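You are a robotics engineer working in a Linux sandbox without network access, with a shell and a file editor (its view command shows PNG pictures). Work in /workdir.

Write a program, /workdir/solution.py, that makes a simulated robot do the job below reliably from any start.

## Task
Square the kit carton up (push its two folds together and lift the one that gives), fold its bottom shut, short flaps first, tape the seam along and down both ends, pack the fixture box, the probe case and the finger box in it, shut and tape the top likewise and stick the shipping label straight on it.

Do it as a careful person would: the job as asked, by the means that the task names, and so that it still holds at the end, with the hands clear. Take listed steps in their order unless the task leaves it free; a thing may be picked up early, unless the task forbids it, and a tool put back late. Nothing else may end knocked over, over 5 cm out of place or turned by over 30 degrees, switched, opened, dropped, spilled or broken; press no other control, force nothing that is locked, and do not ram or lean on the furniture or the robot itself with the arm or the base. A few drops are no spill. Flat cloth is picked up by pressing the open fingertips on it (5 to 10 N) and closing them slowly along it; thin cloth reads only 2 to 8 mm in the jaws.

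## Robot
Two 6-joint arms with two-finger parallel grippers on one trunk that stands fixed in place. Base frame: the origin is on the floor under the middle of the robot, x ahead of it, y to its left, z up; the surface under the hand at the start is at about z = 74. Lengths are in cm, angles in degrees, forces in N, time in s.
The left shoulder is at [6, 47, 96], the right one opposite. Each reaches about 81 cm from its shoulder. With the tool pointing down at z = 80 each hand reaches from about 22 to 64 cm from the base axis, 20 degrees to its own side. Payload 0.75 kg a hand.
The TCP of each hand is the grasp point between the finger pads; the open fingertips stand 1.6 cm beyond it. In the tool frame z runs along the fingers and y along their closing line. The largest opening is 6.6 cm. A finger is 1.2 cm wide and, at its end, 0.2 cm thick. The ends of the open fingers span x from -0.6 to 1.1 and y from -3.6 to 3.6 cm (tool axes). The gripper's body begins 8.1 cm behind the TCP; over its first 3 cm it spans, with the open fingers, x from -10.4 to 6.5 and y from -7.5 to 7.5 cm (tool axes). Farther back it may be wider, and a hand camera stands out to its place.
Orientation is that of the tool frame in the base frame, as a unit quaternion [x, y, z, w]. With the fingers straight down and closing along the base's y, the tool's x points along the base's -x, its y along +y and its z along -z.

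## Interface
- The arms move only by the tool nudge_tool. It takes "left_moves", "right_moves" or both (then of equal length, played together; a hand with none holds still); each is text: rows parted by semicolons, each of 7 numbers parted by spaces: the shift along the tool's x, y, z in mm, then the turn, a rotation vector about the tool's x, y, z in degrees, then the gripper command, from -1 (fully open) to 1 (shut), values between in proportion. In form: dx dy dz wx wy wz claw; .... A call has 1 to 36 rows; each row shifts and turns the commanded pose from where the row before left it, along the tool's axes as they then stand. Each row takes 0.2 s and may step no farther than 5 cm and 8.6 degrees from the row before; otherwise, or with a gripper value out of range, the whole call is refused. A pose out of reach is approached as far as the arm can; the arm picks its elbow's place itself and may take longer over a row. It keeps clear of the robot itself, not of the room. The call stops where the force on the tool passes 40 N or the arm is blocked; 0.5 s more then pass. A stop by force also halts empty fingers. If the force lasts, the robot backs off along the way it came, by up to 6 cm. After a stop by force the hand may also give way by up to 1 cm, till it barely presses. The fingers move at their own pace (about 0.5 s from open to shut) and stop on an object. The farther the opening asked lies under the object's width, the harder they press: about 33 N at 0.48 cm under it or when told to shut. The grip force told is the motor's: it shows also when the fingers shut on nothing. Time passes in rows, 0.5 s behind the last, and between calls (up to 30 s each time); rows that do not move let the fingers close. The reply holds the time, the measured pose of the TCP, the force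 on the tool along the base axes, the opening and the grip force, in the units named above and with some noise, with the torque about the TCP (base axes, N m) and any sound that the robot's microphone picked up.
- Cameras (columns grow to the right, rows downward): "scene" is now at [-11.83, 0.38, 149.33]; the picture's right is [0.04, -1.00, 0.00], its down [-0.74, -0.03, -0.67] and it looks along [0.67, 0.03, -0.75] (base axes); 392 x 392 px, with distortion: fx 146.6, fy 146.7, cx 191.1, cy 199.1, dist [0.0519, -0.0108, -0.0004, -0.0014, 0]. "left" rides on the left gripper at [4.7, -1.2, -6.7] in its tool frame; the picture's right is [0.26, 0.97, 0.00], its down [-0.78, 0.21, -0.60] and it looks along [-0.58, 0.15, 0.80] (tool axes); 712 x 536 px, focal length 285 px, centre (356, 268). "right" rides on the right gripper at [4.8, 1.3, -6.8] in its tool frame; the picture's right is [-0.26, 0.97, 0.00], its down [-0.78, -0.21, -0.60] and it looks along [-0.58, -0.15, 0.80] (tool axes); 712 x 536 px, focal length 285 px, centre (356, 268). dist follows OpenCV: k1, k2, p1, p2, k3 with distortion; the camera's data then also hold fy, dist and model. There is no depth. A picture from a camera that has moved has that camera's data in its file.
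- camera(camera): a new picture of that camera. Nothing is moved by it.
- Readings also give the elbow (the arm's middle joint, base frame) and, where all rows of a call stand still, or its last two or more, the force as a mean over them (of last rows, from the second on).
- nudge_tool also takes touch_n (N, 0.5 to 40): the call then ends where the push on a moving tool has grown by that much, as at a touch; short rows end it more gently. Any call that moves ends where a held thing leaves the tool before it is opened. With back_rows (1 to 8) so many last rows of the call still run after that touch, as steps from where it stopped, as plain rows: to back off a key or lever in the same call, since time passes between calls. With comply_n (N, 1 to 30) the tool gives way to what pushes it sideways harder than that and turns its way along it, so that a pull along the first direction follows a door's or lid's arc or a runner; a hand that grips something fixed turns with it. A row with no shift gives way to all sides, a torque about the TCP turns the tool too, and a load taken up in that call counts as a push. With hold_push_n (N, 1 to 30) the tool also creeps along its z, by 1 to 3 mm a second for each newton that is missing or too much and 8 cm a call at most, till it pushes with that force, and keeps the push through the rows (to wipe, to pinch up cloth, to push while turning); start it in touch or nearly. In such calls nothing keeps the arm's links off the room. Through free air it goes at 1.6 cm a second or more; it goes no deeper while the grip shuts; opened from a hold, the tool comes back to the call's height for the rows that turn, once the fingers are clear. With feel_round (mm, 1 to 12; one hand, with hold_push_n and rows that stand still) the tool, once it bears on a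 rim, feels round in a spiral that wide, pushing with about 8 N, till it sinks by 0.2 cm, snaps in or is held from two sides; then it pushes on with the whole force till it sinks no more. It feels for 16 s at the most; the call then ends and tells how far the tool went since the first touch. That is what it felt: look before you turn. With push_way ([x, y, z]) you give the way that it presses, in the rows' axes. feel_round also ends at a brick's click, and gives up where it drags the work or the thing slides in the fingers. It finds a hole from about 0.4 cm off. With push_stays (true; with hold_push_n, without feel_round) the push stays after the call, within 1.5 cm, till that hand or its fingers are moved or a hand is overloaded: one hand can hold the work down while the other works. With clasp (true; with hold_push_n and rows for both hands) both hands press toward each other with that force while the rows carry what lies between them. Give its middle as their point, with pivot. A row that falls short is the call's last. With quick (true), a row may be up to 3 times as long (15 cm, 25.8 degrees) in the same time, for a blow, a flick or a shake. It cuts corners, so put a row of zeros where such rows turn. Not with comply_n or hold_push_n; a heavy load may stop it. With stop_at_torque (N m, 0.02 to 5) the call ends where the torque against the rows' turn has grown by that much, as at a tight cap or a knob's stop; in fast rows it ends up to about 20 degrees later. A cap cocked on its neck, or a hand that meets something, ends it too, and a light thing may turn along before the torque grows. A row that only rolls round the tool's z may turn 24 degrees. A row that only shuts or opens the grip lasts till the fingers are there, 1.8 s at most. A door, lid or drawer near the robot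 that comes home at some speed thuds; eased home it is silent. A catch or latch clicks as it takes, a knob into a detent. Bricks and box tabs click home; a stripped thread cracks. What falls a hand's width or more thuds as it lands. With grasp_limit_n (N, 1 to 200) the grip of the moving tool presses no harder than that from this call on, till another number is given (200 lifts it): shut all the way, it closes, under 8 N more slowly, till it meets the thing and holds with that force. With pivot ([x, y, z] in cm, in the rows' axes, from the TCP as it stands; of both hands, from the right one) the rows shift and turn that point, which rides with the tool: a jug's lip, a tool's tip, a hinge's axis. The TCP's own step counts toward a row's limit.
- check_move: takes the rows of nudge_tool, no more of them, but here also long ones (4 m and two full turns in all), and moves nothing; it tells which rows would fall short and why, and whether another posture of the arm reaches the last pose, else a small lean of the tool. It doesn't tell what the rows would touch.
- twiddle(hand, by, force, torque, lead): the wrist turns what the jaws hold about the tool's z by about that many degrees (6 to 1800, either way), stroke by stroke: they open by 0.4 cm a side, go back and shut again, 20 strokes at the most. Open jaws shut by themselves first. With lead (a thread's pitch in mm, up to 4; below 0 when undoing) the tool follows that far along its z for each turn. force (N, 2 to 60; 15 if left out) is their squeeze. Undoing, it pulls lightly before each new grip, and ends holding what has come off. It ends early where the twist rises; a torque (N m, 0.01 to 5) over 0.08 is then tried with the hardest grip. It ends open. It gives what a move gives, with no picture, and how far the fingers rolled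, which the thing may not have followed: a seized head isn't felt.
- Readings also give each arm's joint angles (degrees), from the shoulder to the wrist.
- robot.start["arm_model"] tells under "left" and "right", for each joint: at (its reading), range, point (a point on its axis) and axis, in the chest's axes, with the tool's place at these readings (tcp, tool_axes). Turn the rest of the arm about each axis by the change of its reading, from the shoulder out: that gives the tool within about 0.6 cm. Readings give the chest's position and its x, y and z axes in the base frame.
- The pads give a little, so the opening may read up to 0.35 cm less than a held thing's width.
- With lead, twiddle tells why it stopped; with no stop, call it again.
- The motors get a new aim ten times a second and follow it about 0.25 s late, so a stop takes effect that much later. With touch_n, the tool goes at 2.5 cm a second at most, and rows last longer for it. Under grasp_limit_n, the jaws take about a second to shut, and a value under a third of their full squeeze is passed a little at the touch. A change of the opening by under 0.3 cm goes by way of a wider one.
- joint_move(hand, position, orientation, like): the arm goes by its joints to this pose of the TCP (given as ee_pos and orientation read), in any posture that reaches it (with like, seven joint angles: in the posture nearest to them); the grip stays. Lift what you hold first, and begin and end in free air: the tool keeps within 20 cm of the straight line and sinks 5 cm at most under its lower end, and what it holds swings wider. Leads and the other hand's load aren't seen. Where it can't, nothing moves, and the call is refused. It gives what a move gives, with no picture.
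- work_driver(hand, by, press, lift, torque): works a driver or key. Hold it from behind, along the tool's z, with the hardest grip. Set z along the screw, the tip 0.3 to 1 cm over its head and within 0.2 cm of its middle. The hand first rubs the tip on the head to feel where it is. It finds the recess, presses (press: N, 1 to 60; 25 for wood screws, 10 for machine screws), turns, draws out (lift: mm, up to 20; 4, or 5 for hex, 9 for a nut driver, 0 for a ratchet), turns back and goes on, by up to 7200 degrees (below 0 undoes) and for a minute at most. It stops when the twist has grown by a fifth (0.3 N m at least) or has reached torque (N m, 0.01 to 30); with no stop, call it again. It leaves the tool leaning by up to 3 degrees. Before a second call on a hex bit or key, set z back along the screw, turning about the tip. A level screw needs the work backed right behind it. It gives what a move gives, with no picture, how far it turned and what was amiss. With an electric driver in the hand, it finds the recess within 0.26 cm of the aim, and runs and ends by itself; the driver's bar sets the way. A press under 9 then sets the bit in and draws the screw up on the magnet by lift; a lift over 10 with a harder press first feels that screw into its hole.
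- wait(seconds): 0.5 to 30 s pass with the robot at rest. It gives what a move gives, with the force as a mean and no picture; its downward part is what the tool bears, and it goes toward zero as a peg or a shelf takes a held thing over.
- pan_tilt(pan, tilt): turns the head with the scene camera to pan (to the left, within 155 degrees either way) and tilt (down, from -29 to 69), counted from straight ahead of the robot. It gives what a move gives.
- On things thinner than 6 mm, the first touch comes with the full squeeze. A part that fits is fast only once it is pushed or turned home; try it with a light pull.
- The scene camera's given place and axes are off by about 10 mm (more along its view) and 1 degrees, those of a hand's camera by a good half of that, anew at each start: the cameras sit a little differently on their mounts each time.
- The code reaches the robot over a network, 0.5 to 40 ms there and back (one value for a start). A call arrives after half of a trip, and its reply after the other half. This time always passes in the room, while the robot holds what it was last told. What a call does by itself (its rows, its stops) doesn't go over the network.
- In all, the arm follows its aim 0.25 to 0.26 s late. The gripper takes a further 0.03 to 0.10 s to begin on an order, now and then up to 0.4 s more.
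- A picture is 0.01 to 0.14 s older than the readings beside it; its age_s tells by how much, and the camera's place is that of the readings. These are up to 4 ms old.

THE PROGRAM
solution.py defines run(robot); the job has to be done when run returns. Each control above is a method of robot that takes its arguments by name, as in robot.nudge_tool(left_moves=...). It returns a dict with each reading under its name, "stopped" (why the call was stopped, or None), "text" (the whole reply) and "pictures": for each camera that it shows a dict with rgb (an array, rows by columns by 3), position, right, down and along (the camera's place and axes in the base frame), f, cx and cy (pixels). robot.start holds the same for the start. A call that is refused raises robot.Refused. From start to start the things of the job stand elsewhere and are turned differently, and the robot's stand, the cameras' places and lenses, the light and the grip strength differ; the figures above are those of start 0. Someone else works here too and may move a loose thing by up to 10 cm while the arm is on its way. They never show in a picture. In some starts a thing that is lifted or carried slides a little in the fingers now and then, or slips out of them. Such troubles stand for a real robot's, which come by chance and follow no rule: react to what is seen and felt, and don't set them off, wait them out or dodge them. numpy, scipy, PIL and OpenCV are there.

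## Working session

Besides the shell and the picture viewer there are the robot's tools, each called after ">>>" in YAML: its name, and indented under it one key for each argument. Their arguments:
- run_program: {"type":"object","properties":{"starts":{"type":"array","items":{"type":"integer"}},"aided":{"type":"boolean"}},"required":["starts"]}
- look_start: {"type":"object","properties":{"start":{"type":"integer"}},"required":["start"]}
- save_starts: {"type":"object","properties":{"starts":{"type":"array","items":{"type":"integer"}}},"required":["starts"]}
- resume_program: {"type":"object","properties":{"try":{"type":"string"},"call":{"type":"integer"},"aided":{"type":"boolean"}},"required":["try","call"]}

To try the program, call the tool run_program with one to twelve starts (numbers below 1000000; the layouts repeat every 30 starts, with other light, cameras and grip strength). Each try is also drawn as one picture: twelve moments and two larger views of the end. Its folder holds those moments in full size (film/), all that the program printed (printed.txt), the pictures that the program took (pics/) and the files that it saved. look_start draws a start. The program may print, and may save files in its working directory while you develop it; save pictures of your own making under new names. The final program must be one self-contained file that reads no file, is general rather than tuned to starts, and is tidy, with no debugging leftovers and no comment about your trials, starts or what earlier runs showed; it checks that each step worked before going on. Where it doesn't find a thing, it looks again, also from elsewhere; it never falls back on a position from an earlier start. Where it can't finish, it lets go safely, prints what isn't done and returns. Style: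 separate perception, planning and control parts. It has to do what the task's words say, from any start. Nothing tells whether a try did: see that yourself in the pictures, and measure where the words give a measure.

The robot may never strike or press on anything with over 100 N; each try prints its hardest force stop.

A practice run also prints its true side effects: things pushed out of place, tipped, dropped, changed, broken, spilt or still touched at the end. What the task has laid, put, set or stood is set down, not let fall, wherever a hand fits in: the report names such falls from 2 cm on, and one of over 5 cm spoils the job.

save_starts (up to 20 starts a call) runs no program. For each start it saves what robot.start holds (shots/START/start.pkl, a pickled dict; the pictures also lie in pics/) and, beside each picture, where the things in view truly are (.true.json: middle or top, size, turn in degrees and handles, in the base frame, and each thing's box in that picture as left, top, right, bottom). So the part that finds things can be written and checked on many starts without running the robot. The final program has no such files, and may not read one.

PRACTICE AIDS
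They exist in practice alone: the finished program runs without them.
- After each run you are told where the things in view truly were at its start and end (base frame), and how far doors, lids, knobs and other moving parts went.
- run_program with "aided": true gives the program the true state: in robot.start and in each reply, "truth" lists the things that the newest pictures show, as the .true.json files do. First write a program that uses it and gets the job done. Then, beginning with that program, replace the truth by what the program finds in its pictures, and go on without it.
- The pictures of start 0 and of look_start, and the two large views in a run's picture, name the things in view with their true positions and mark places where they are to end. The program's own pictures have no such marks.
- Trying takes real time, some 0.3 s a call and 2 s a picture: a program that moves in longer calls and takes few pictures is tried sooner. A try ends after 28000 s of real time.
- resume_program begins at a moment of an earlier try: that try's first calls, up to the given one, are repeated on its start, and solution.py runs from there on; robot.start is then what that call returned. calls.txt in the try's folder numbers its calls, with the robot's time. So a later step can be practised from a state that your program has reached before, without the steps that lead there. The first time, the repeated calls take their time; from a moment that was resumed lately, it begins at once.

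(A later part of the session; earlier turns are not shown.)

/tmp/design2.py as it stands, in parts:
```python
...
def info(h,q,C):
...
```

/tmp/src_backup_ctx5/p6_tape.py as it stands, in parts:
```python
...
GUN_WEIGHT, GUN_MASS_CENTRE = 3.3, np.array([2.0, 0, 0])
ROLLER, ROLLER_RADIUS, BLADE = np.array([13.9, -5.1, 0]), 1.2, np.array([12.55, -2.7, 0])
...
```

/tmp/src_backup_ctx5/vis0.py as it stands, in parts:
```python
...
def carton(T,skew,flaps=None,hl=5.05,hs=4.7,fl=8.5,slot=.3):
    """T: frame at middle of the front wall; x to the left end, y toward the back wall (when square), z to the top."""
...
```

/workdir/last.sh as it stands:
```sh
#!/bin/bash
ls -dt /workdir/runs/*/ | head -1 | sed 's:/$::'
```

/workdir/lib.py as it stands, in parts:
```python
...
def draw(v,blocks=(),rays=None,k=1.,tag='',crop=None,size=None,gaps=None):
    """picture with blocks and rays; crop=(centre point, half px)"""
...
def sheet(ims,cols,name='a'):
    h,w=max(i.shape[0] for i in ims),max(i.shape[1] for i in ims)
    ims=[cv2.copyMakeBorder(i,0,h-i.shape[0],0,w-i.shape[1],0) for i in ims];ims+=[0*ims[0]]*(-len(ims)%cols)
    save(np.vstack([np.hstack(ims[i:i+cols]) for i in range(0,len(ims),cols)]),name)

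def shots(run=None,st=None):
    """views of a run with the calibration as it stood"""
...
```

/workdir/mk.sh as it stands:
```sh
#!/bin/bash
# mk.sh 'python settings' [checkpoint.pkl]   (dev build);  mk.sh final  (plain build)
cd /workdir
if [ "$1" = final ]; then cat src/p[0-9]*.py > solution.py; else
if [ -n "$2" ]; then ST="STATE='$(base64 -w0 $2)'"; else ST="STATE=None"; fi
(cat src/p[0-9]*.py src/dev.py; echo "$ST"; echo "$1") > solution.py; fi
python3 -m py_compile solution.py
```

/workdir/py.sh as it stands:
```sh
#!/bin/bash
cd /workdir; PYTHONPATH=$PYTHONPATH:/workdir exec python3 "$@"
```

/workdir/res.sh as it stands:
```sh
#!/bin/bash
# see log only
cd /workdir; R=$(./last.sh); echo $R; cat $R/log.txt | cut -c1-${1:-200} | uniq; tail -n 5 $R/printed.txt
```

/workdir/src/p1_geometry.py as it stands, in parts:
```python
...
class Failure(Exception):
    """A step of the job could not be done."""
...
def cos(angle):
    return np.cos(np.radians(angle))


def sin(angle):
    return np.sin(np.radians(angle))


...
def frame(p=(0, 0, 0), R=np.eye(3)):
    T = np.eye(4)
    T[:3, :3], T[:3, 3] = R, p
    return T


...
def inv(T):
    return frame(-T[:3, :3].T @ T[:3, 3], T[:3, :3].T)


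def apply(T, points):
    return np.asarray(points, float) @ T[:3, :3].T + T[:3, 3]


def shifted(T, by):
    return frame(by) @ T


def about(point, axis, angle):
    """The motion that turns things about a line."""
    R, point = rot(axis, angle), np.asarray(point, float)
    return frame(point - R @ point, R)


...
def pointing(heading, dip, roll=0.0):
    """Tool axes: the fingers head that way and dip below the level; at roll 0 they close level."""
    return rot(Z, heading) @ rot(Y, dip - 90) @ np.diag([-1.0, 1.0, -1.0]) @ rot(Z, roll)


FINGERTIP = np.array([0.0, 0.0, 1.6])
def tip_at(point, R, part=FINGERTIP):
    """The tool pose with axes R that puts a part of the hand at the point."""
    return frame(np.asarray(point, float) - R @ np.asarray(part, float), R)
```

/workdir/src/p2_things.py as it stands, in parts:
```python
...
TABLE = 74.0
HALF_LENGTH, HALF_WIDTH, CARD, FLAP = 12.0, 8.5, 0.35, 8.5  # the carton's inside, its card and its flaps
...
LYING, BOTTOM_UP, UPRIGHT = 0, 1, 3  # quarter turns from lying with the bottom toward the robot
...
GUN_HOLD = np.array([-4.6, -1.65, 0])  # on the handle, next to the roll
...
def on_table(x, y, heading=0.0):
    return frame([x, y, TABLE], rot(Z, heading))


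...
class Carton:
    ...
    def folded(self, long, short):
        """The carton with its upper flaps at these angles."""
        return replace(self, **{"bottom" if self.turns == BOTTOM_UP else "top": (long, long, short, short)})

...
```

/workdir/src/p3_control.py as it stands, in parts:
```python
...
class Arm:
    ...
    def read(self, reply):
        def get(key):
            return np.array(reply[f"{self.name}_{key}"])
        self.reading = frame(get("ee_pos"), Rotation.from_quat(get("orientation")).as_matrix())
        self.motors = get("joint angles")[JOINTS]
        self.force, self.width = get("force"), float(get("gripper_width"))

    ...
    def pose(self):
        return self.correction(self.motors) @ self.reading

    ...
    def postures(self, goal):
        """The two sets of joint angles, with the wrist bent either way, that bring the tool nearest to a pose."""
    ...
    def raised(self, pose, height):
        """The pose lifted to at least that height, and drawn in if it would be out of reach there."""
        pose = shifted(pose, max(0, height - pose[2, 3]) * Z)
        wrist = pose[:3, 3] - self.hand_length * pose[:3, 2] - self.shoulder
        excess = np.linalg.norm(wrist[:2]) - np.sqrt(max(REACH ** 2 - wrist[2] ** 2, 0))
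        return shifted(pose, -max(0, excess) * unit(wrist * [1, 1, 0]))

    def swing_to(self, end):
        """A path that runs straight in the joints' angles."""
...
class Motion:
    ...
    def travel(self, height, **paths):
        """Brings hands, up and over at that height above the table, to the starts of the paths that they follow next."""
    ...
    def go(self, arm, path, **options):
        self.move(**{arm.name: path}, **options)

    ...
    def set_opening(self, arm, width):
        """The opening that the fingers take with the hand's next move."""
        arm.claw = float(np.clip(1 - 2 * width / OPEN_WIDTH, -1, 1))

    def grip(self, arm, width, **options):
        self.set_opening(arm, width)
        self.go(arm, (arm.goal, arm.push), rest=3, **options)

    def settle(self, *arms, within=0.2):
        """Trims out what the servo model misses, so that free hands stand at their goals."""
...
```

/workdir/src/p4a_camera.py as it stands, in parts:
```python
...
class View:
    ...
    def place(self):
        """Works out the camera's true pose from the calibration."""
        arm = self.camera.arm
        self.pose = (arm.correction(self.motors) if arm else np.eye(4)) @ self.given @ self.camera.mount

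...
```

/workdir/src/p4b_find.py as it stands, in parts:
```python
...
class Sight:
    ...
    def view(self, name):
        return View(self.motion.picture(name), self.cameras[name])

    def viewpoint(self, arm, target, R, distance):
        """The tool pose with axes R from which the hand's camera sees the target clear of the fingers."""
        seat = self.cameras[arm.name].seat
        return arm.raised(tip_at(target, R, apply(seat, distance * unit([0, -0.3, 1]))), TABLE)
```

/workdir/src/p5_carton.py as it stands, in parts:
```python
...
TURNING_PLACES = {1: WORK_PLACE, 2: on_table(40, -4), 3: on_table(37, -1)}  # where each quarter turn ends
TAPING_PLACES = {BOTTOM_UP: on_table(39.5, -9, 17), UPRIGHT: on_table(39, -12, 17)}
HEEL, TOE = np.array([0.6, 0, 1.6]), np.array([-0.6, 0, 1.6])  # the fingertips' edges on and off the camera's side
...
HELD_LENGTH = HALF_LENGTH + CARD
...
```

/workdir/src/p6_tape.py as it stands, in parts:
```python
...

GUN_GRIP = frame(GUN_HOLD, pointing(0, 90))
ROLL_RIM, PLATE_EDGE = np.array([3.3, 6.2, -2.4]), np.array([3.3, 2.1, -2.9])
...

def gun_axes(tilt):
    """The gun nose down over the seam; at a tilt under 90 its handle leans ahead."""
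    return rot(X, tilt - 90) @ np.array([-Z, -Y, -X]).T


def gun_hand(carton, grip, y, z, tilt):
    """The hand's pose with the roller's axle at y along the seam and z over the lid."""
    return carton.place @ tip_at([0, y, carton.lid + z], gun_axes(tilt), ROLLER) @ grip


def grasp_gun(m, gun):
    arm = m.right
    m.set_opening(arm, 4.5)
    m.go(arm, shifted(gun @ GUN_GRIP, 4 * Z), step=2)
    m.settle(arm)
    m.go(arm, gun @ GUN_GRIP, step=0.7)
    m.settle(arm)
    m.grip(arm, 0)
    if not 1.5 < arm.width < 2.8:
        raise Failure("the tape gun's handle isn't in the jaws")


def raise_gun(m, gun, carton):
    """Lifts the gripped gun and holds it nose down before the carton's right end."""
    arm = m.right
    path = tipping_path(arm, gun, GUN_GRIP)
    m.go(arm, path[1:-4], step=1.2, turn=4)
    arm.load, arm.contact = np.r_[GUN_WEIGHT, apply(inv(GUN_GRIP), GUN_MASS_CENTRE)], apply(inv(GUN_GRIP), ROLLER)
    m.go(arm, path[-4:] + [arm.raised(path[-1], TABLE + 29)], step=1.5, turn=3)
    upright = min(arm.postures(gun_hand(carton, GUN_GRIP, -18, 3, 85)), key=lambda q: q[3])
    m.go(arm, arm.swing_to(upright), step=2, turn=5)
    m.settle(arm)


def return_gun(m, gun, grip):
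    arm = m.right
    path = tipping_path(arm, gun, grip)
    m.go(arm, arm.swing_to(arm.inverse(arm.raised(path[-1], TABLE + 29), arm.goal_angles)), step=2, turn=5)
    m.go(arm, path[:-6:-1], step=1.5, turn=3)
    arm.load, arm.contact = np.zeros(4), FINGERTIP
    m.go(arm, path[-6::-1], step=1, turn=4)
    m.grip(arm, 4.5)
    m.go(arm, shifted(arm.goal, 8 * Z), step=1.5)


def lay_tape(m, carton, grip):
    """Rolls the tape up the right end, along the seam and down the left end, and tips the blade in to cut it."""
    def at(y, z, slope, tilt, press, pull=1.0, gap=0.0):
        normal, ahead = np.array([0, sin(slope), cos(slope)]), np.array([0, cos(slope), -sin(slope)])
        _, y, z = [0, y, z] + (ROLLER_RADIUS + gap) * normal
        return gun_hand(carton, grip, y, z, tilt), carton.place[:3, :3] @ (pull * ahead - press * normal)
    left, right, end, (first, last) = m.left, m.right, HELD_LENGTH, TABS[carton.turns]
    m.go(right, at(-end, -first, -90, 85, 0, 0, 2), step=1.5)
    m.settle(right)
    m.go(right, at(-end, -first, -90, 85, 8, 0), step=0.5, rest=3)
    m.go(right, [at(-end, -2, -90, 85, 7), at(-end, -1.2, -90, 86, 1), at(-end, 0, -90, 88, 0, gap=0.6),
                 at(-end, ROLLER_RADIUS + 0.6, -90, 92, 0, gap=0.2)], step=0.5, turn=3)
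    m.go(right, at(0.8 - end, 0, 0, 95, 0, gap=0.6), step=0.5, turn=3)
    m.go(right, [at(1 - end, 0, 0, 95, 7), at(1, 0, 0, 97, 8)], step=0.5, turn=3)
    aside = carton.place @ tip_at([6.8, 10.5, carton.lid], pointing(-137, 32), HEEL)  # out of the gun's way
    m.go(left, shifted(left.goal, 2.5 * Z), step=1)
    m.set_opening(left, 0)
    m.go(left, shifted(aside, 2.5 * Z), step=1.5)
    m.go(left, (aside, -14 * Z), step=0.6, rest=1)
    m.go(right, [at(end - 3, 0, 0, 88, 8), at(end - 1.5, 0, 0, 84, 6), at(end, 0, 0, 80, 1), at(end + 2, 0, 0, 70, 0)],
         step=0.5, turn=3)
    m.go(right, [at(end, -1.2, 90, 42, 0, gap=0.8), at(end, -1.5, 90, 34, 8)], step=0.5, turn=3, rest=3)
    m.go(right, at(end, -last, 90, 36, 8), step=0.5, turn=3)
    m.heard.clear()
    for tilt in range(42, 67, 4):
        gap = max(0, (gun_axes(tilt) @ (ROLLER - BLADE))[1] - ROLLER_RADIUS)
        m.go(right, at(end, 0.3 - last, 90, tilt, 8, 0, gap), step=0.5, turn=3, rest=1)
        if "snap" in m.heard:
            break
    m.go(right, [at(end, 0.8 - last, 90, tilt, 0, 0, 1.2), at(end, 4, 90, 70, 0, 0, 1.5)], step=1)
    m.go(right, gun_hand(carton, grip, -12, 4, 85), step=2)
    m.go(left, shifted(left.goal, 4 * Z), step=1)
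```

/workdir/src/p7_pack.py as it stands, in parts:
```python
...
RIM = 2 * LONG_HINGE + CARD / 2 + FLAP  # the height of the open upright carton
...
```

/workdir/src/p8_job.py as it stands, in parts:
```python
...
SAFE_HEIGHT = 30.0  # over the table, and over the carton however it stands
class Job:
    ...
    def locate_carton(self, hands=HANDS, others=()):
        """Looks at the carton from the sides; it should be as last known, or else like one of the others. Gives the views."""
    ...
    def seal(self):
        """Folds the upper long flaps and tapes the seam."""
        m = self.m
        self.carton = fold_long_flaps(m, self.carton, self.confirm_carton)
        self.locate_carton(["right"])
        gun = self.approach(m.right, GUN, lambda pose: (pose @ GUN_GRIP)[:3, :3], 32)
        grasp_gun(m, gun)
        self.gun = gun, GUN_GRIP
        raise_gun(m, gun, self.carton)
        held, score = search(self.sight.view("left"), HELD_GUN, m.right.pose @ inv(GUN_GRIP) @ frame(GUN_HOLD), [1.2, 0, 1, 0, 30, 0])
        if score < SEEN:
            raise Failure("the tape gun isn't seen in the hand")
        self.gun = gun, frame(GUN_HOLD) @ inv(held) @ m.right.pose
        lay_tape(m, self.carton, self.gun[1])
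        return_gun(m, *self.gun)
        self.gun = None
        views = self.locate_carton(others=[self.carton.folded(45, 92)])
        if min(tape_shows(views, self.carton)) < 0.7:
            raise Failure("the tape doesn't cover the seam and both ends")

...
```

```bash
cd /workdir && cp src/p6_tape.py v/p6_tipping_old.py
python3 - <<'E'
s=open('src/p6_tape.py').read()
a=s.index('GUN_GRIP =');b=s.index('def gun_axes')
s=s[:a]+'''GUN_PINCH = frame(GUN_HOLD + 0.3 * Z, pointing(0, 90, 180))  # the hand on the lying gun
NOSE, SWIVEL_POINT = np.array([15.0, -4.0, -2.9]), GUN_HOLD - 0.7 * Z
GUN_SWIVEL = 45  # by which the handle is brought in along the fingers, where it can't pry them open
GUN_GRIP = about(SWIVEL_POINT, Y, -GUN_SWIVEL) @ GUN_PINCH
TABS = {BOTTOM_UP: (6.2, 4.3), UPRIGHT: (4.7, 3.6)}  # how far down the first and the last end the roller goes


def swivel_path(gun):
    """Hand poses that raise the gun's handle while its nose rests on the table, so that it swivels in the jaws."""
    return [gun @ about(NOSE, Y, 0.7 * angle) @ about(SWIVEL_POINT, Y, -angle) @ GUN_PINCH
            for angle in np.linspace(0, GUN_SWIVEL, 7)]


'''+s[b:]
a=s.index('def grasp_gun');b=s.index('def lay_tape')
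s=s[:a]+'''def grasp_gun(m, gun):
    """Pinches the handle lightly, turning the gun as far as the wrist's range asks for. Gives the gun's new pose."""
    def margin(pose):
        return min(arm.margin(arm.postures(hand)[0]) for hand in swivel_path(pose))
    arm = m.right
    gun = max((gun @ about(GUN_HOLD, Z, turn) for turn in sorted(range(-15, 16), key=abs)), key=lambda pose: min(margin(pose), 3))
    m.set_opening(arm, 5)
    m.travel(RIM, right=[shifted(gun @ GUN_PINCH, 4 * Z), *swivel_path(gun)])
    m.go(arm, gun @ GUN_PINCH, step=0.7)
    m.settle(arm)
    m.grip(arm, 0)
    if not 1.5 < arm.width < 2.8:
        raise Failure("the tape gun's handle isn't in the jaws")
    return gun


def hoisted(arm, gun):
    return arm.raised(frame(swivel_path(gun)[-1][:3, 3], gun[:3, :3] @ pointing(0, 95, 180)), TABLE + 30)


def raise_gun(m, gun, carton):
    """Lifts the gripped gun and holds it nose down before the carton's right end."""
    arm = m.right
    m.grip(arm, 0, grasp_limit_n=8)
    m.go(arm, swivel_path(gun)[1:], step=1.2)
    m.grip(arm, 0, grasp_limit_n=200)
    arm.load, arm.contact = np.r_[GUN_WEIGHT, apply(inv(GUN_GRIP), GUN_MASS_CENTRE)], apply(inv(GUN_GRIP), ROLLER)
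    m.go(arm, hoisted(arm, gun), step=2, turn=4)
    m.go(arm, arm.swing_to(arm.postures(gun_hand(carton, GUN_GRIP, -20, 3, 100))[0]), step=2, turn=5)
    m.settle(arm)


def return_gun(m, gun, grip):
    arm = m.right
    path = swivel_path(gun)
    m.go(arm, arm.swing_to(arm.postures(hoisted(arm, gun))[0]), step=2, turn=5)
    m.go(arm, [shifted(path[-1], 3 * Z), path[-1]], step=1.5, turn=3)
    arm.load, arm.contact = np.zeros(4), FINGERTIP
    m.grip(arm, 0, grasp_limit_n=8)
    m.go(arm, path[-2::-1], step=1)
    m.grip(arm, 5, grasp_limit_n=200)
    m.go(arm, shifted(arm.goal, 8 * Z), step=1.5)


'''+s[b:]
s=s.replace("-90, 85, 0, 0, 2)","-90, 105, 0, 0, 2)").replace("-90, 85, 8, 0)","-90, 105, 8, 0)").replace("-90, 85, 7)","-90, 105, 7)").replace("-90, 86, 1)","-90, 105, 1)").replace("-90, 88, 0, gap","-90, 103, 0, gap").replace("-90, 92, 0, gap","-90, 100, 0, gap")
s=s.replace("pointing(-137, 32)","pointing(-137, 40)")
open('src/p6_tape.py','w').write(s)
s=open('src/p8_job.py').read()
s=s.replace("""lambda pose: (pose @ GUN_GRIP)[:3, :3], 32)
        grasp_gun(m, gun)""","""lambda pose: pose[:3, :3] @ pointing(0, 90), 32)
        gun = grasp_gun(m, gun)""")
open('src/p8_job.py','w').write(s)
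s=open('src/p5_carton.py').read()
s=s.replace("{BOTTOM_UP: on_table(39.5, -9, 17), UPRIGHT: on_table(39, -12, 17)}","{BOTTOM_UP: on_table(41, -9, 52), UPRIGHT: on_table(41, -10, 52)}")
open('src/p5_carton.py','w').write(s)
E
export OMP_NUM_THREADS=1; time ./py.sh dry.py '[0,1,3,5,7,11,13,17,18,23,25,28]' 3 4 | cut -c1-220
```

```text
3 fold_short_flaps r margin | 0:-1.9 1:-1.9 3:-1.9 5:-1.9 7:-1.9 11:-1.9 (12) [ 28  64  11  30 115 -14]
3 locate_carton/travel r margin | 0:-1.9 1:-1.9 3:-1.9 5:-1.9 7:-1.9 11:-1.9 (12) [ 20  60  11  36 124 -16]
4 fold_long_flaps/travel l carton | 0:1.3 1:1.3 3:1.3 5:1.3 7:1.3 11:1.3 (12) part [ 6. -2. -7.] at [ 37.   5. 101.]
4 lay_tape r leaflet | 11:1.3 18:1.3 25:1.3 (3) part [ 4. -8.  8.] at [ 69. -25. 101.]
4 raise_gun r carton | 25:1.2 (1) part [12.  1. 16.] at [ 54. -15.  94.]
4 raise_gun r leaflet | 23:-0.5 3:0.1 11:1.3 (3) part [12. -3.  8.] at [ 71. -30.  84.]
4 raise_gun r margin | 1:-1.9 17:-1.9 28:-1.9 13:-1.6 5:-1.3 23:-1.3 (12) [ 11  47  11  34  90 -31]
4 return_gun r carton | 25:-0.1 17:0.3 13:0.6 0:0.7 3:1.4 7:1.4 (6) part [12.  1. 16.] at [ 49. -14.  93.]
4 return_gun r leaflet | 23:-0.7 3:0.7 (2) part [12. -3.  8.] at [ 72. -30.  82.]
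4 return_gun r margin | 18:1.1 23:1.3 25:1.3 3:1.4 7:1.4 (5) [   1   18   70    1   97 -173]
real	0m18.080s
user	0m34.522s
sys	0m0.236s
```

```bash
cd /workdir && sed -i 's/{BOTTOM_UP: on_table(41, -9, 52), UPRIGHT: on_table(41, -10, 52)}/{BOTTOM_UP: on_table(37.5, -10, 50), UPRIGHT: on_table(37.5, -10, 50)}/' src/p5_carton.py && sed -i 's/gun_hand(carton, GUN_GRIP, -20, 3, 100)/gun_hand(carton, GUN_GRIP, -16, 4, 100)/' src/p6_tape.py && export OMP_NUM_THREADS=1; time ./py.sh dry.py '[0,1,3,5,7,11,13,17,18,23,25,28]' 3 4 | cut -c1-220
```

```text
4 fold_long_flaps/travel l carton | 0:1.3 1:1.3 3:1.3 5:1.3 7:1.3 11:1.3 (12) part [ 6. -1. -7.] at [ 34.   4. 101.]
4 raise_gun r carton | 25:0.0 (1) part [12.  1. 16.] at [ 50. -16.  93.]
4 raise_gun r leaflet | 23:-0.5 3:1.1 (2) part [12. -3.  8.] at [ 71. -30.  84.]
4 raise_gun r margin | 18:1.0 23:1.2 25:1.3 3:1.4 7:1.4 28:1.5 (6) [   1   18   70    1   97 -173]
4 return_gun r carton | 25:-0.1 17:0.3 0:0.8 13:0.8 (4) part [12.  1. 16.] at [ 48. -14.  93.]
4 return_gun r leaflet | 23:-0.7 3:1.1 (2) part [12. -3.  8.] at [ 72. -30.  82.]
4 return_gun r margin | 18:1.1 23:1.3 25:1.3 3:1.4 7:1.4 (5) [   1   18   70    1   97 -173]
real	0m18.482s
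user	0m35.848s
sys	0m0.190s
```

```bash
cd /workdir && ./mk.sh 'VERBOSE={"gun","raise_gun","return_gun","grasp_gun"};STOP=5;TRIES=1' runs/058_start1/ck_3.pkl
```

```text
(no output)
```

>>> resume_program:
  try: "058_start1"
  call: 111
  aided: true

```text
start 1: the program ran to its end; ended at 391 s after 88 calls; force stops 0; side effects: none; picture: runs/064_start1/film.png
truly, at the start (base frame, cm): kit carton middle [43.0, 3.5, 74.2], turned -90.0 degrees; fixture box middle [30.1, 26.3, 76.2], turned 98.0 degrees; kit carton inside top [38.5, 3.5, 82.8], turned -90.0 degrees; probe case middle [63.9, 19.1, 75.4], turned -93.0 degrees; finger box middle [35.7, -32.4, 75.7], turned -115.0 degrees; shipping label middle [50.7, 30.0, 81.5], turned -88.0 degrees; kit carton back bottom flap middle [33.6, -13.5, 75.2], turned to 0.0 degrees (shut 90.0, open 0.0); kit carton back wall middle [43.0, -13.5, 75.2], turned to 178.0 degrees (shut 90.0, open 0.0); label feeder middle [53.3, 30.1, 77.7], turned -88.0 degrees; kit carton left wall middle [43.0, 7.0, 74.9], turned to 2.0 degrees (shut 90.0, open 0.0); kit carton left bottom flap middle [34.0, 7.0, 74.9], turned to 0.0 degrees (shut 90.0, open 0.0); kit carton front bottom flap middle [33.6, 3.5, 74.2], turned to 0.0 degrees (shut 90.0, open 0.0); kit carton left top flap middle [52.0, 7.0, 74.9], turned to 0.0 degrees (shut 90.0, open 0.0); kit carton back top flap middle [52.4, -13.5, 75.2], turned to 0.0 degrees (shut 90.0, open 0.0); kit carton front top flap middle [52.4, 3.5, 74.2], turned to 0.0 degrees (shut 90.0, open 0.0)
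truly, at the end (base frame, cm): kit carton middle [32.5, -15.7, 87.6], turned -37.0 degrees; fixture box middle [30.1, 26.3, 76.2], turned 98.0 degrees; kit carton inside top [37.7, -8.8, 92.1], turned -37.0 degrees; probe case middle [63.9, 19.1, 75.4], turned -93.0 degrees; finger box middle [35.7, -32.4, 75.7], turned -115.0 degrees; shipping label middle [50.7, 30.0, 81.5], turned -88.0 degrees; kit carton left bottom flap middle [31.5, -4.4, 92.2], turned to 92.0 degrees (shut 90.0, open 0.0); kit carton front bottom flap middle [35.1, -12.2, 92.7], turned to 90.3 degrees (shut 90.0, open 0.0); kit carton back bottom flap middle [40.8, -5.7, 92.7], turned to 90.3 degrees (shut 90.0, open 0.0); kit carton left wall middle [28.2, -1.6, 87.6], turned to 87.7 degrees (shut 90.0, open 0.0); kit carton right bottom flap middle [44.3, -13.5, 92.2], turned to 91.8 degrees (shut 90.0, open 0.0); kit carton back wall middle [43.4, -2.2, 87.6], turned to 92.3 degrees (shut 90.0, open 0.0); kit carton right wall middle [47.7, -16.2, 87.6], turned to 87.7 degrees (shut 90.0, open 0.0); kit carton left top flap middle [28.2, -1.6, 78.7], turned to 0.0 degrees (shut 90.0, open 0.0); kit carton front top flap middle [32.5, -15.7, 78.3], turned to -0.5 degrees (shut 90.0, open 0.0); kit carton back top flap middle [43.3, -2.3, 78.3], turned to 2.0 degrees (shut 90.0, open 0.0)
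truly, parts that move: kit carton back bottom flap turns from 90 (shut) to 0 (open) degrees: 0 at the start, -3.5 to 90.3 on the way, 90.3 at the end; kit carton back wall turns from 90 (shut) to 0 (open) degrees: 178 at the start, 87.9 to 178 on the way, 92.3 at the end; kit carton left wall turns from 90 (shut) to 0 (open) degrees: 2 at the start, 2 to 92.1 on the way, 87.7 at the end; kit carton left bottom flap turns from 90 (shut) to 0 (open) degrees: 0 at the start, 0 to 172 on the way, 92 at the end; kit carton front bottom flap turns from 90 (shut) to 0 (open) degrees: 0 at the start, -1.4 to 90.4 on the way, 90.3 at the end; kit carton left top flap turns from 90 (shut) to 0 (open) degrees: 0 at the start, 0 to 0 on the way, 0 at the end; kit carton back top flap turns from 90 (shut) to 0 (open) degrees: 0 at the start, 0 to 4.9 on the way, 2 at the end; kit carton front top flap turns from 90 (shut) to 0 (open) degrees: 0 at the start, -3.2 to 1.4 on the way, -0.5 at the end
```

```bash
cd /workdir && ./res.sh 190
```

```text
/workdir/runs/064_start1
STEP 3 fold the bottom's short flaps call 111 t=0
  #115 fit 1 1.00 scene [ 0.24 -0.39]
  #125 fit 2 0.98 (38.0 -9.4) 52.9 t1 sh87 [-3 -2 92 92] [4 1 0 0] | bb=-1 fb=-1 ft=1 lb=92 lw=88 rb=92 [37.2 -9.4 87.6]
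STEP 4 shut and tape the bottom call 125 t=231
  #131 fit 1 0.87 scene [-0.53  0.08]
  #143 fit 1 0.91 (38.6 -9.0) 52.8 t1 sh87 [90 90 92 92] [4 1 1 1] | bb=90 bt=3 fb=90 ft=-1 lb=92 lw=88 rb=92 [38.  -8.8 87.6]
  #147 see tape gun scene 0.60 [ 60.4 -39.   76.9] 1 t0 | None
  #152 see tape gun hand 0.67 [ 60.8 -38.8  76.9] 1 t0 | ([60.6, -38.4, 76.9], 1.0, 0)
     #156 grasp_gun r p[ 56.4 -40.6 77.1] e[ 0.1 -0. -0.1] 0d F[1 1 2] w5.0 | bb=90 bt=2 fb=90 ft=-1 lb=92 lw=88 rb=92 [38.  -8.8 87.6]
     #157 grasp_gun r p[ 56.3 -40.6 76.9] e[ 0.1 -0.1 -0.3] 0d F[4 2 5] w2.2 | bb=90 bt=2 fb=90 ft=-1 lb=92 lw=88 rb=92 [38.  -8.8 87.6]
     #158 raise_gun r p[ 56.3 -40.6 76.9] e[ 0.1 -0.1 -0.3] 0d F[-2 0 3] w2.2 | bb=90 bt=2 fb=90 ft=-1 lb=92 lw=88 rb=92 [38.  -8.8 87.6]
     #159 raise_gun r p[ 60. -40.6 86.3] e[-0.1 -0.1 -0.8] 1d F[ 2 1 -7] w2.2 | bb=90 bt=2 fb=90 ft=-1 lb=92 lw=88 rb=92 [38.  -9.  87.6]
     #160 raise_gun r p[ 60.1 -40.6 86.3] e[ 0. -0.1 -0.8] 0d F[ 4 0 -6] w2.1 | bb=90 bt=2 fb=90 ft=-1 lb=92 lw=88 rb=92 [38.  -9.  87.6]
     #161 F[-1.   0.9  0.7] w2.15 nom[-10.2 -44.8  -3.7] t56 true[ -4.8 -31.3  -7.7] t81 sw-28
     #163 F[-1.9  0.1  2.4] w2.15 nom[  0.3 -16.1   3.5] t100 true[  3.5 -16.3   3.6] t99 sw-9
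     #164 F[ 1.  -0.2 -1.5] w2.15 nom[ -0.1 -15.9   4.1] t100 true[  3.1 -16.2   4.1] t99 sw-9
  held [-0.11 -0.    0.15] [ 0.    8.85 -0.  ]
  #165 see tape gun hand 0.82 [ 56.5 -22.9 114.8] 102 t99 | ([57.2, -22.5, 110.1], 101.0, 99)
  CK t call 165 grip 20.4
     #167 F[-0.8  0.8 -1.9] w2.15 nom[  0.1 -15.6  -5.7] t105 true[  0.6 -15.8  -5.7] t104 sw-1
     #168 F[ 0.8 -0.5  0.6] w2.15 nom[ -0.  -15.5  -6.3] t105 true[  0.4 -15.6  -6.2] t104 sw0
     #169 F[0.4 4.2 1.8] w2.31 nom[ -0.2 -11.6  -6.8] t107 true[  0.  -13.6  -7.8] t100 sw2
   #170 ! heard: rip
     #170 F[ 0.7 -0.6  1.5] w2.17 nom[  0.2 -13.7   1.5] t101 true[  0.6 -14.    1.2] t99 sw0
     #171 F[ 0.2 -0.3  1.8] w2.17 nom[  0.2 -11.    1.5] t96 true[  0.7 -11.2   1.2] t95 sw-0
   #172 ! heard: rip, rip, rip, rip
     #172 F[ 0.8  0.8 -8.1] w2.18 nom[0.1 1.2 1.2] t97 true[0.4 1.6 1.2] t99 sw-0
   #176 ! heard: rip, rip, rip, rip, rip
     #177 F[ 2.2  0.  -3.3] w2.18 nom[ 0.1 15.3  1.2] t71 true[ 0.2 15.4  1. ] t72 sw-0
   #178 ! heard: rip
     #178 F[ 2.2 -5.2 -2.1] w2.34 nom[-0.3 12.5 -1.4] t33 true[-0.6 13.6 -2.9] t40 sw2
   #179 ! heard: rip
     #179 F[ 2.8 -5.6 -3.6] w2.34 nom[-0.4 12.5 -4.5] t35 true[-0.5 13.5 -5.9] t40 sw2
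     #180 F[ 2.6 -5.8 -3.4] w2.35 nom[-0.4 12.3 -4.2] t40 true[-0.5 13.5 -5.6] t46 sw2
   #181 ! heard: snap
     #181 F[ 3.2 -6.1 -4.9] w2.35 nom[-0.3 12.3 -4.2] t44 true[-0.6 13.7 -5.4] t50 sw2
     #182 F[ 0.6  0.8 -0.1] w2.30 nom[ 0.3 15.   3.6] t70 true[ 0.3 16.6  3.1] t76 sw0
     #183 F[0.6 0.3 0.1] w2.20 nom[ -0.  -12.3   3.9] t85 true[  0.2 -11.7   3.7] t87 sw0
     #186 F[ 0.1  0.6 -0.9] w2.22 nom[-11.9 -43.1  -5.2] t64 true[ -5.4 -32.2  -8.2] t79 sw-26
     #187 F[ 1.9 -1.5 -3.1] w2.22 nom[ -5.3 -50.6 -17.6] t46 true[  2.2 -43.  -22.8] t56 sw-40
     #188 return_gun r p[ 60.1 -40.3 86.4] e[ 0.1 0.2 -0.7] 1d F[0 1 1] w2.2 | bb=90 fb=90 lb=92 lw=88 [38.  -9.  87.6]
     #189 return_gun r p[ 56.7 -40.4 77.4] e[0.4 0.2 0.2] 0d F[-4 0 5] w2.2 | bb=90 fb=90 lb=92 lw=88 [38.  -9.  87.6]
     #190 return_gun r p[ 56.7 -40.4 77.1] e[ 0.4 0.1 -0.1] 0d F[-3 -1 1] w5.0 | bb=90 fb=90 lb=92 lw=88 [38.  -9.  87.6]
     #191 return_gun r p[ 56.4 -40.5 84.7] e[ 0.1 0.1 -0.5] 1d F[ 0 0 -4] w5.0 | bb=90 fb=90 lb=92 lw=88 [38.  -9.  87.6]
  #199 fit 2 0.97 (38.6 -9.2) 52.5 t1 sh87 [90 91 92 92] [ 3 2 -1 1] | bb=90 bt=2 fb=90 lb=92 lw=88 rb=92 [38.  -9.  87.6]
  tape [0. 1. 1.]
FAIL the tape doesn't cover the seam and both ends
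     #199 l p[ 30.4 6.7 114.2] e[-0. 0. -0.] 0d F[ 6 -7 6] w6.6 r p[ 27.7 -23. 114.1] e[ 0.1 0.1 -0.1] 0d F[4 2 3] w6.6 | bb=90 bt=2 fb=90 lb=92 lw=88 rb=92 [38.  -9.  87.6]
calls 199 t 390.8 cpu 9
```

View /workdir/runs/064_start1/film.png

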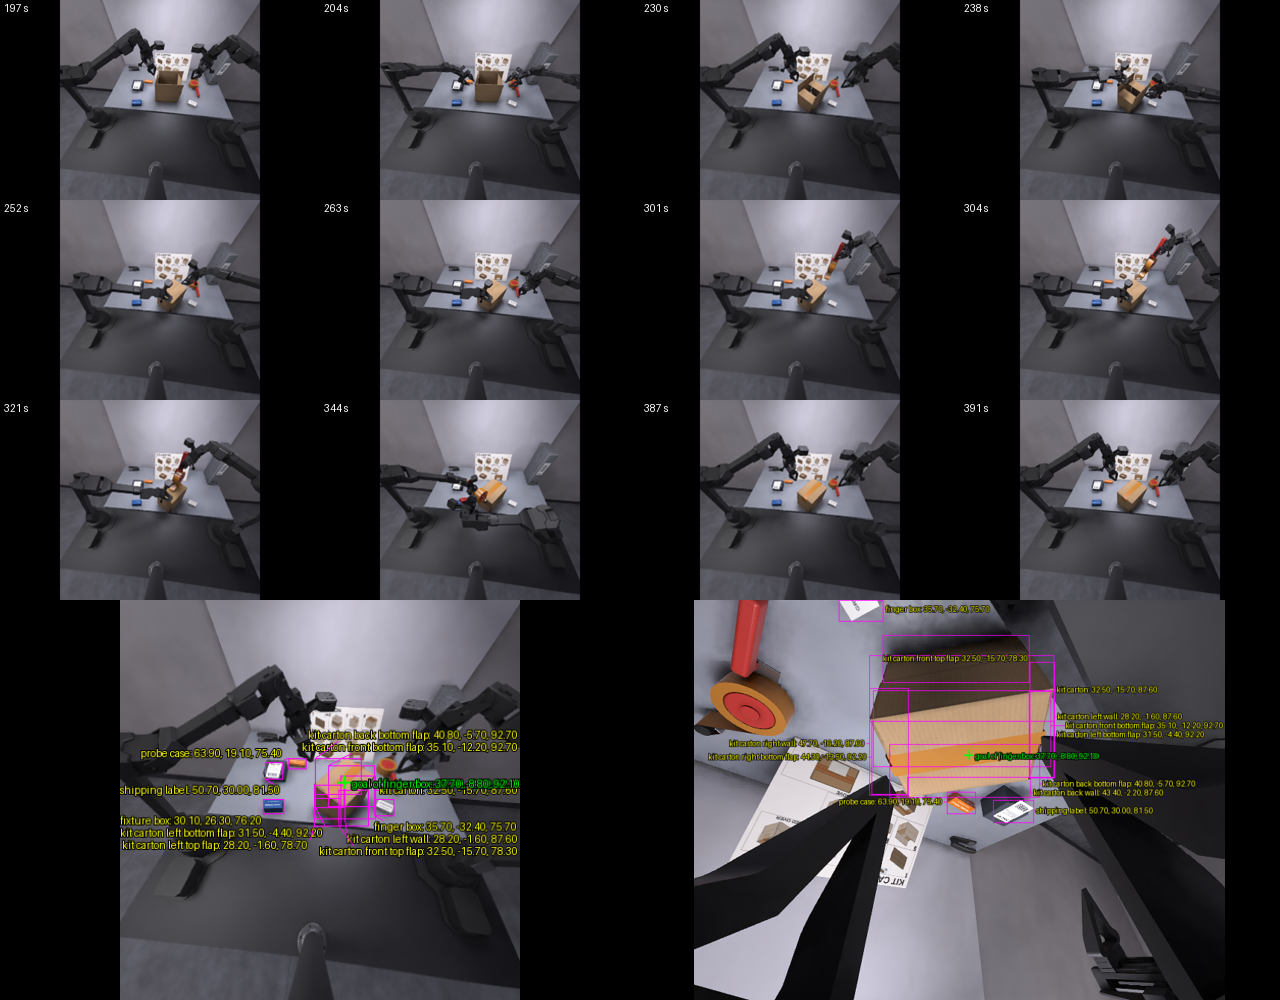

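```bash
cd /workdir
python3 - <<'E'
s=open('src/p6_tape.py').read()
a=s.index('def gun_hand');b=s.index('def grasp_gun')
s=s[:a]+'''def gun_hand(carton, grip, y, z, tilt, force=np.zeros(3)):
    """The hand's pose with the roller's axle at y along the seam and z over the lid, pressing with a force."""
    gun = carton.place @ tip_at([0, y, carton.lid + z], gun_axes(tilt), ROLLER)
    return gun @ about(GUN_HOLD, Z, GUN_GIVE * np.cross(ROLLER - GUN_HOLD, force @ gun[:3, :3])[2]) @ grip


'''+s[b:]
s=s.replace('''TABS = {BOTTOM_UP: (6.2, 4.3), UPRIGHT: (4.7, 3.6)}  # how far down the first and the last end the roller goes''','''GUN_GIVE = 0.075  # degrees by which it yields in the jaws for each N cm
TABS = {BOTTOM_UP: 6.0, UPRIGHT: 4.5}  # how far down the ends the roller goes''')
a=s.index('def lay_tape')
s=s[:a]+'''def lay_tape(m, carton, grip):
    """Rolls the tape up the right end, along the seam and down the left end, and tips the blade in to cut it."""
    def at(y, z, slope, tilt, press, pull=1.0, gap=0.0):
        normal, ahead = np.array([0, sin(slope), cos(slope)]), np.array([0, cos(slope), -sin(slope)])
        _, y, z = [0, y, z] + (ROLLER_RADIUS + gap) * normal
        force = carton.place[:3, :3] @ (pull * ahead - press * normal)
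        return gun_hand(carton, grip, y, z, tilt, force), force
    left, right, end, tab = m.left, m.right, HELD_LENGTH, TABS[carton.turns]
    m.go(right, at(-end, -tab, -90, 105, 0, 0, 2), step=1.5)
    m.settle(right)
    m.go(right, at(-end, -tab, -90, 105, 6.5, 0), step=0.5, rest=3)
    m.go(right, at(-end, -3, -90, 105, 6.5), step=0.4, turn=3)
    m.go(right, at(-end, -1.2, -90, 105, 6.5), step=0.4, turn=3)
    m.go(right, [at(-end, -0.6, -90, 105, 1), at(-end, 0, -90, 103, 0, gap=0.6),
                 at(-end, ROLLER_RADIUS + 0.6, -90, 100, 0, gap=0.2)], step=0.5, turn=3)
    m.go(right, at(0.8 - end, 0, 0, 95, 0, gap=0.6), step=0.5, turn=3)
    m.go(right, [at(1 - end, 0, 0, 92, 7), at(1, 0, 0, 90, 8)], step=0.5, turn=3)
    aside = carton.place @ tip_at([6.8, 10.5, carton.lid], pointing(-137, 40), HEEL)  # out of the gun's way
    m.go(left, shifted(left.goal, 2.5 * Z), step=1)
    m.set_opening(left, 0)
    m.go(left, shifted(aside, 2.5 * Z), step=1.5)
    m.go(left, (aside, -14 * Z), step=0.6, rest=1)
    m.go(right, [at(end - 3, 0, 0, 85, 8), at(end - 1.5, 0, 0, 83, 6), at(end, 0, 0, 80, 1), at(end + 2, 0, 0, 70, 0)],
         step=0.5, turn=3)
    m.go(right, [at(end, -0.8, 90, 42, 0, gap=0.8), at(end, -1.2, 90, 36, 7)], step=0.5, turn=3, rest=3)
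    m.go(right, at(end, -tab, 90, 38, 7), step=0.5, turn=3)
    m.heard.clear()
    for tilt in range(44, 69, 4):
        gap = max(0, (gun_axes(tilt) @ (ROLLER - BLADE))[1] - ROLLER_RADIUS)
        m.go(right, at(end, -tab, 90, tilt, 7, 0, gap), step=0.5, turn=3, rest=1)
        if "snap" in m.heard:
            break
    m.go(right, [at(end, 0.5 - tab, 90, tilt, 0, 0, 1.2), at(end, 4, 90, 70, 0, 0, 1.5)], step=1)
    m.go(right, gun_hand(carton, grip, -12, 6, 85), step=2)
    m.go(left, shifted(left.goal, 4 * Z), step=1)
'''
open('src/p6_tape.py','w').write(s)
s=open('src/p8_job.py').read()
s=s.replace("""        views = self.locate_carton(others=[self.carton.folded(45, 92)])
""","""        end = apply(self.carton.place, [0, -HALF_LENGTH, self.carton.lid - 2])
        m.travel(SAFE_HEIGHT, right=self.sight.viewpoint(m.right, end, pointing(85, 55), 26))
        views = [self.sight.view("right")] + self.locate_carton(others=[self.carton.folded(45, 92)])
""")
open('src/p8_job.py','w').write(s)
E
export OMP_NUM_THREADS=1; ./py.sh dry.py '[0,1]' 4 4 | cut -c1-220; ./mk.sh 'VERBOSE={"gun"};STOP=5;TRIES=1' runs/064_start1/ck_4.pkl
```

```text
4 fold_long_flaps/travel l carton | 0:1.3 1:1.3 (2) part [ 6. -1. -7.] at [ 34.   4. 101.]
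```

>>> resume_program:
  try: "064_start1"
  call: 125
  aided: true

```text
start 1: the program ran to its end; ended at 407 s after 91 calls; force stops 0; side effects: none; picture: runs/065_start1/film.png
truly, at the start (base frame, cm): kit carton middle [43.0, 3.5, 74.2], turned -90.0 degrees; fixture box middle [30.1, 26.3, 76.2], turned 98.0 degrees; kit carton inside top [38.5, 3.5, 82.8], turned -90.0 degrees; probe case middle [63.9, 19.1, 75.4], turned -93.0 degrees; finger box middle [35.7, -32.4, 75.7], turned -115.0 degrees; shipping label middle [50.7, 30.0, 81.5], turned -88.0 degrees; kit carton back bottom flap middle [33.6, -13.5, 75.2], turned to 0.0 degrees (shut 90.0, open 0.0); kit carton back wall middle [43.0, -13.5, 75.2], turned to 178.0 degrees (shut 90.0, open 0.0); label feeder middle [53.3, 30.1, 77.7], turned -88.0 degrees; kit carton left wall middle [43.0, 7.0, 74.9], turned to 2.0 degrees (shut 90.0, open 0.0); kit carton left bottom flap middle [34.0, 7.0, 74.9], turned to 0.0 degrees (shut 90.0, open 0.0); kit carton front bottom flap middle [33.6, 3.5, 74.2], turned to 0.0 degrees (shut 90.0, open 0.0); kit carton left top flap middle [52.0, 7.0, 74.9], turned to 0.0 degrees (shut 90.0, open 0.0); kit carton back top flap middle [52.4, -13.5, 75.2], turned to 0.0 degrees (shut 90.0, open 0.0); kit carton front top flap middle [52.4, 3.5, 74.2], turned to 0.0 degrees (shut 90.0, open 0.0)
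truly, at the end (base frame, cm): kit carton middle [35.8, -15.7, 87.6], turned -27.0 degrees; fixture box middle [30.1, 26.3, 76.2], turned 98.0 degrees; kit carton inside top [39.8, -7.9, 92.1], turned -27.0 degrees; probe case middle [63.9, 19.1, 75.4], turned -93.0 degrees; finger box middle [35.7, -32.4, 75.7], turned -115.0 degrees; shipping label middle [50.7, 30.0, 81.5], turned -88.0 degrees; kit carton left bottom flap middle [33.0, -4.6, 92.2], turned to 92.0 degrees (shut 90.0, open 0.0); kit carton front bottom flap middle [37.8, -11.8, 92.7], turned to 90.2 degrees (shut 90.0, open 0.0); kit carton back bottom flap middle [42.3, -4.4, 92.7], turned to 90.3 degrees (shut 90.0, open 0.0); kit carton left wall middle [29.2, -2.5, 87.6], turned to 87.7 degrees (shut 90.0, open 0.0); kit carton back wall middle [44.3, -0.5, 87.6], turned to 92.3 degrees (shut 90.0, open 0.0); kit carton right bottom flap middle [47.1, -11.6, 92.2], turned to 91.8 degrees (shut 90.0, open 0.0); kit carton left top flap middle [29.2, -2.5, 78.7], turned to 0.0 degrees (shut 90.0, open 0.0); kit carton front top flap middle [35.8, -15.7, 78.3], turned to -0.5 degrees (shut 90.0, open 0.0); kit carton back top flap middle [44.3, -0.7, 78.3], turned to 1.8 degrees (shut 90.0, open 0.0)
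truly, parts that move: kit carton back bottom flap turns from 90 (shut) to 0 (open) degrees: 0 at the start, -3.5 to 90.3 on the way, 90.3 at the end; kit carton back wall turns from 90 (shut) to 0 (open) degrees: 178 at the start, 87.9 to 178 on the way, 92.3 at the end; kit carton left wall turns from 90 (shut) to 0 (open) degrees: 2 at the start, 2 to 92.1 on the way, 87.7 at the end; kit carton left bottom flap turns from 90 (shut) to 0 (open) degrees: 0 at the start, 0 to 172 on the way, 92 at the end; kit carton front bottom flap turns from 90 (shut) to 0 (open) degrees: 0 at the start, -1.4 to 90.4 on the way, 90.2 at the end; kit carton left top flap turns from 90 (shut) to 0 (open) degrees: 0 at the start, 0 to 0 on the way, 0 at the end; kit carton back top flap turns from 90 (shut) to 0 (open) degrees: 0 at the start, 0 to 6.3 on the way, 1.8 at the end; kit carton front top flap turns from 90 (shut) to 0 (open) degrees: 0 at the start, -3.7 to 1.4 on the way, -0.5 at the end
```

```bash
cd /workdir && ./res.sh 150; sed -n 60,100p lib.py
```

```text
/workdir/runs/065_start1
STEP 4 shut and tape the bottom call 125 t=0
  #133 fit 1 0.92 scene [-0.48  0.05]
  #142 fit 1 0.93 (38.6 -8.9) 52.6 t1 sh87 [90 90 92 92] [3 1 1 1] | bb=90 bt=4 fb=90 ft=-2 lb=92 lw=88 rb=92 [38.  -8.8 87.6]
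  #147 see tape gun scene 0.62 [ 60.3 -38.9  76.9] 2 t0 | None
  #153 see tape gun hand 0.67 [ 60.7 -38.8  76.9] 1 t0 | None
   AUDIT #166 right margin 4 at [   7.   35.   41.    0.  108. -174.] step 7
     #166 F[-1.7  1.2  1.6] w2.19 nom[-10.1 -44.7  -3.5] t57 true[ -4.6 -31.5  -7.8] t81 sw-29
   AUDIT #167 right margin 4 at [   7.   35.   41.    0.  108. -174.] step 4
     #168 F[-0.5 -0.  -0.3] w2.19 nom[  0.2 -16.2   3.6] t100 true[  3.1 -16.3   3.4] t100 sw-9
     #169 F[-0.1 -0.1  0.7] w2.19 nom[ -0.  -15.8   3.9] t101 true[  2.7 -16.    3.6] t100 sw-8
     #170 F[ 0.4  0.2 -0. ] w2.19 nom[  0.2 -16.2   4.5] t99 true[  3.  -16.3   4.3] t99 sw-9
     #171 F[ 0.2 -0.3 -0.4] w2.19 nom[  0.  -15.7   4.1] t100 true[  3.1 -16.    3.9] t99 sw-9
     #172 F[ 0.1 -0.3  0.1] w2.19 nom[  0.1 -15.9   4.2] t100 true[  3.  -15.9   4. ] t100 sw-9
  held [0.34 0.   0.21] [-0.    8.16  0.  ]
  #173 see tape gun hand 0.81 [ 56.3 -22.7 114.6] 102 t98 | ([57.0, -22.3, 109.9], 101.0, 99)
  CK t call 173 grip 20.5
     #175 F[ 0.   0.5 -0.5] w2.19 nom[  0.1 -15.7  -5.6] t105 true[  0.5 -16.   -5.6] t104 sw-1
     #176 F[ 0.6 -0.3 -0.2] w2.19 nom[ -0.2 -15.5  -6.2] t105 true[  0.3 -15.7  -6.2] t105 sw-0
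     #177 F[-1.3  0.2  1.2] w2.19 nom[ -0.  -15.5  -6.5] t105 true[  0.4 -15.8  -6.5] t105 sw-0
     #178 F[ 0.8 -0.4  1.4] w2.19 nom[  0.  -15.4  -5.9] t105 true[  0.3 -15.7  -5.9] t104 sw0
     #179 F[ 3.4  6.9 -4.4] w2.44 nom[ -0.5 -11.1  -4.2] t114 true[ -0.3 -13.7  -5.8] t105 sw1
     #180 F[ 2.6  6.5 -3.3] w2.48 nom[ -0.3 -10.7  -0.8] t115 true[ -0.4 -13.7  -2.5] t105 sw1
     #181 F[ 2.7  6.4 -3.2] w2.49 nom[ -0.4 -10.6   0.9] t115 true[ -0.4 -13.7  -0.9] t105 sw1
     #182 F[-1.1  0.1  1.6] w2.18 nom[  0.2 -13.5   2. ] t101 true[ -0.  -13.9   1.6] t99 sw0
     #183 F[-1.2 -0.   2.2] w2.18 nom[  0.2 -10.5   1.8] t97 true[  0.  -10.9   1.4] t96 sw1
   #184 ! heard: rip, rip, rip, rip
     #184 F[-1.1  1.2 -7.4] w2.19 nom[-0.1  0.9  1.5] t89 true[-0.4  0.8  1.2] t89 sw0
   #188 ! heard: rip, rip, rip, rip
     #189 F[ 1.1 -0.4 -2.9] w2.19 nom[ 0.1 15.7  1.6] t72 true[-0.4 15.6  1.3] t73 sw0
   #190 ! heard: rip
     #190 F[ 1.7 -6.7 -2.6] w2.53 nom[-0.  12.1  0.7] t30 true[-2.6 13.7 -1.8] t39 sw6
   #191 ! heard: rip
     #191 F[ 2.6 -7.1 -3.8] w2.54 nom[-0.4 11.9 -4.2] t31 true[-3.2 13.9 -6.9] t41 sw7
   #192 ! heard: snap
     #192 F[ 1.9 -5.5 -3. ] w2.55 nom[-0.4 10.5 -4.2] t34 true[-5.  13.8 -6.8] t44 sw7
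     #193 F[ 0.5  0.2 -2.7] w2.35 nom[ 0.1 15.   4.2] t70 true[-3.2 17.9  3.3] t76 sw2
     #194 F[-0.7  1.2 -0.1] w2.24 nom[  0.1 -12.2   6.4] t85 true[ -3.2 -10.4   5.9] t87 sw2
   AUDIT #197 right margin 4 at [   7.   35.   41.    0.  108. -174.] step 3
     #197 F[-0.7  1.  -1.6] w2.22 nom[-11.4 -43.3  -4.9] t63 true[ -6.2 -32.1  -8.1] t77 sw-28
   AUDIT #198 right margin 4 at [   7.   35.   41.    0.  108. -174.] step 6
     #198 F[ 3.  -3.2 -6.8] w2.22 nom[ -4.9 -50.5 -17. ] t46 true[  0.2 -41.6 -22.6] t58 sw-38
  #216 fit 2 0.97 (40.8 -8.3) 62.2 t1 sh87 [90 88 92 92] [1 2 0 1] | bb=90 bt=2 fb=90 lb=92 lw=88 rb=92 [40.  -8.1 87.6]
  tape [0. 1. 1.]
FAIL the tape doesn't cover the seam and both ends
     #216 l p[ 30.3 6.8 114.1] e[-0.1 -0. -0.1] 0d F[ 6 -7 5] w6.6 r p[ 27.6 -23. 114.3] e[-0. -0. 0.] 1d F[2 3 3] w6.5 | bb=90 bt=2 fb=90 lb=92 lw=88
calls 216 t 407.0 cpu 8
    ims=[cv2.copyMakeBorder(i,0,h-i.shape[0],0,w-i.shape[1],0) for i in ims];ims+=[0*ims[0]]*(-len(ims)%cols)
    save(np.vstack([np.hstack(ims[i:i+cols]) for i in range(0,len(ims),cols)]),name)

def shots(run=None,st=None):
    """views of a run with the calibration as it stood"""
    run=run or last();st=st or start(int(run.split('start')[-1])%30);o=[]
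    for p in pickle.load(open(run+'/pics.pkl','rb')):
        c=Camera.__new__(Camera);c.arm=Arm(p['cam'],st) if p['cam'] in HANDS else None
        c.grey,c.mount=p['cal'][:2]
        if c.arm: c.arm.offset,c.arm.lean=p['cal'][2:];c.arm.motors=p['motors'][p['cam']]
        pic=dict(p['pic']);pic['rgb']=cv2.imdecode(pic['rgb'],1)
        v=View(pic,c);v.info=p;v.n=p['n'];v.rgb=pic['rgb'];v.T={t['name']:t for t in p['truth']};v.carton=p['carton'] and Carton(**p['carton']);o.append(v)
    return o
```

```bash
cd /workdir && cat > v/s1.py <<'E'
from lib import *
V=shots();print([(v.n,v.info['cam']) for v in V])
ims=[]
for v in V[-3:]:
    c=V[-1].carton
    ims.append(draw(v,crop=(apply(c.place,[0,0,16]),230),size=480,tag=v.n))
sheet(ims,3)
E
./py.sh v/s1.py
```

```text
[(133, 'scene'), (142, 'right'), (147, 'scene'), (153, 'right'), (173, 'left'), (174, 'scene'), (207, 'right'), (215, 'left'), (216, 'right')]
```

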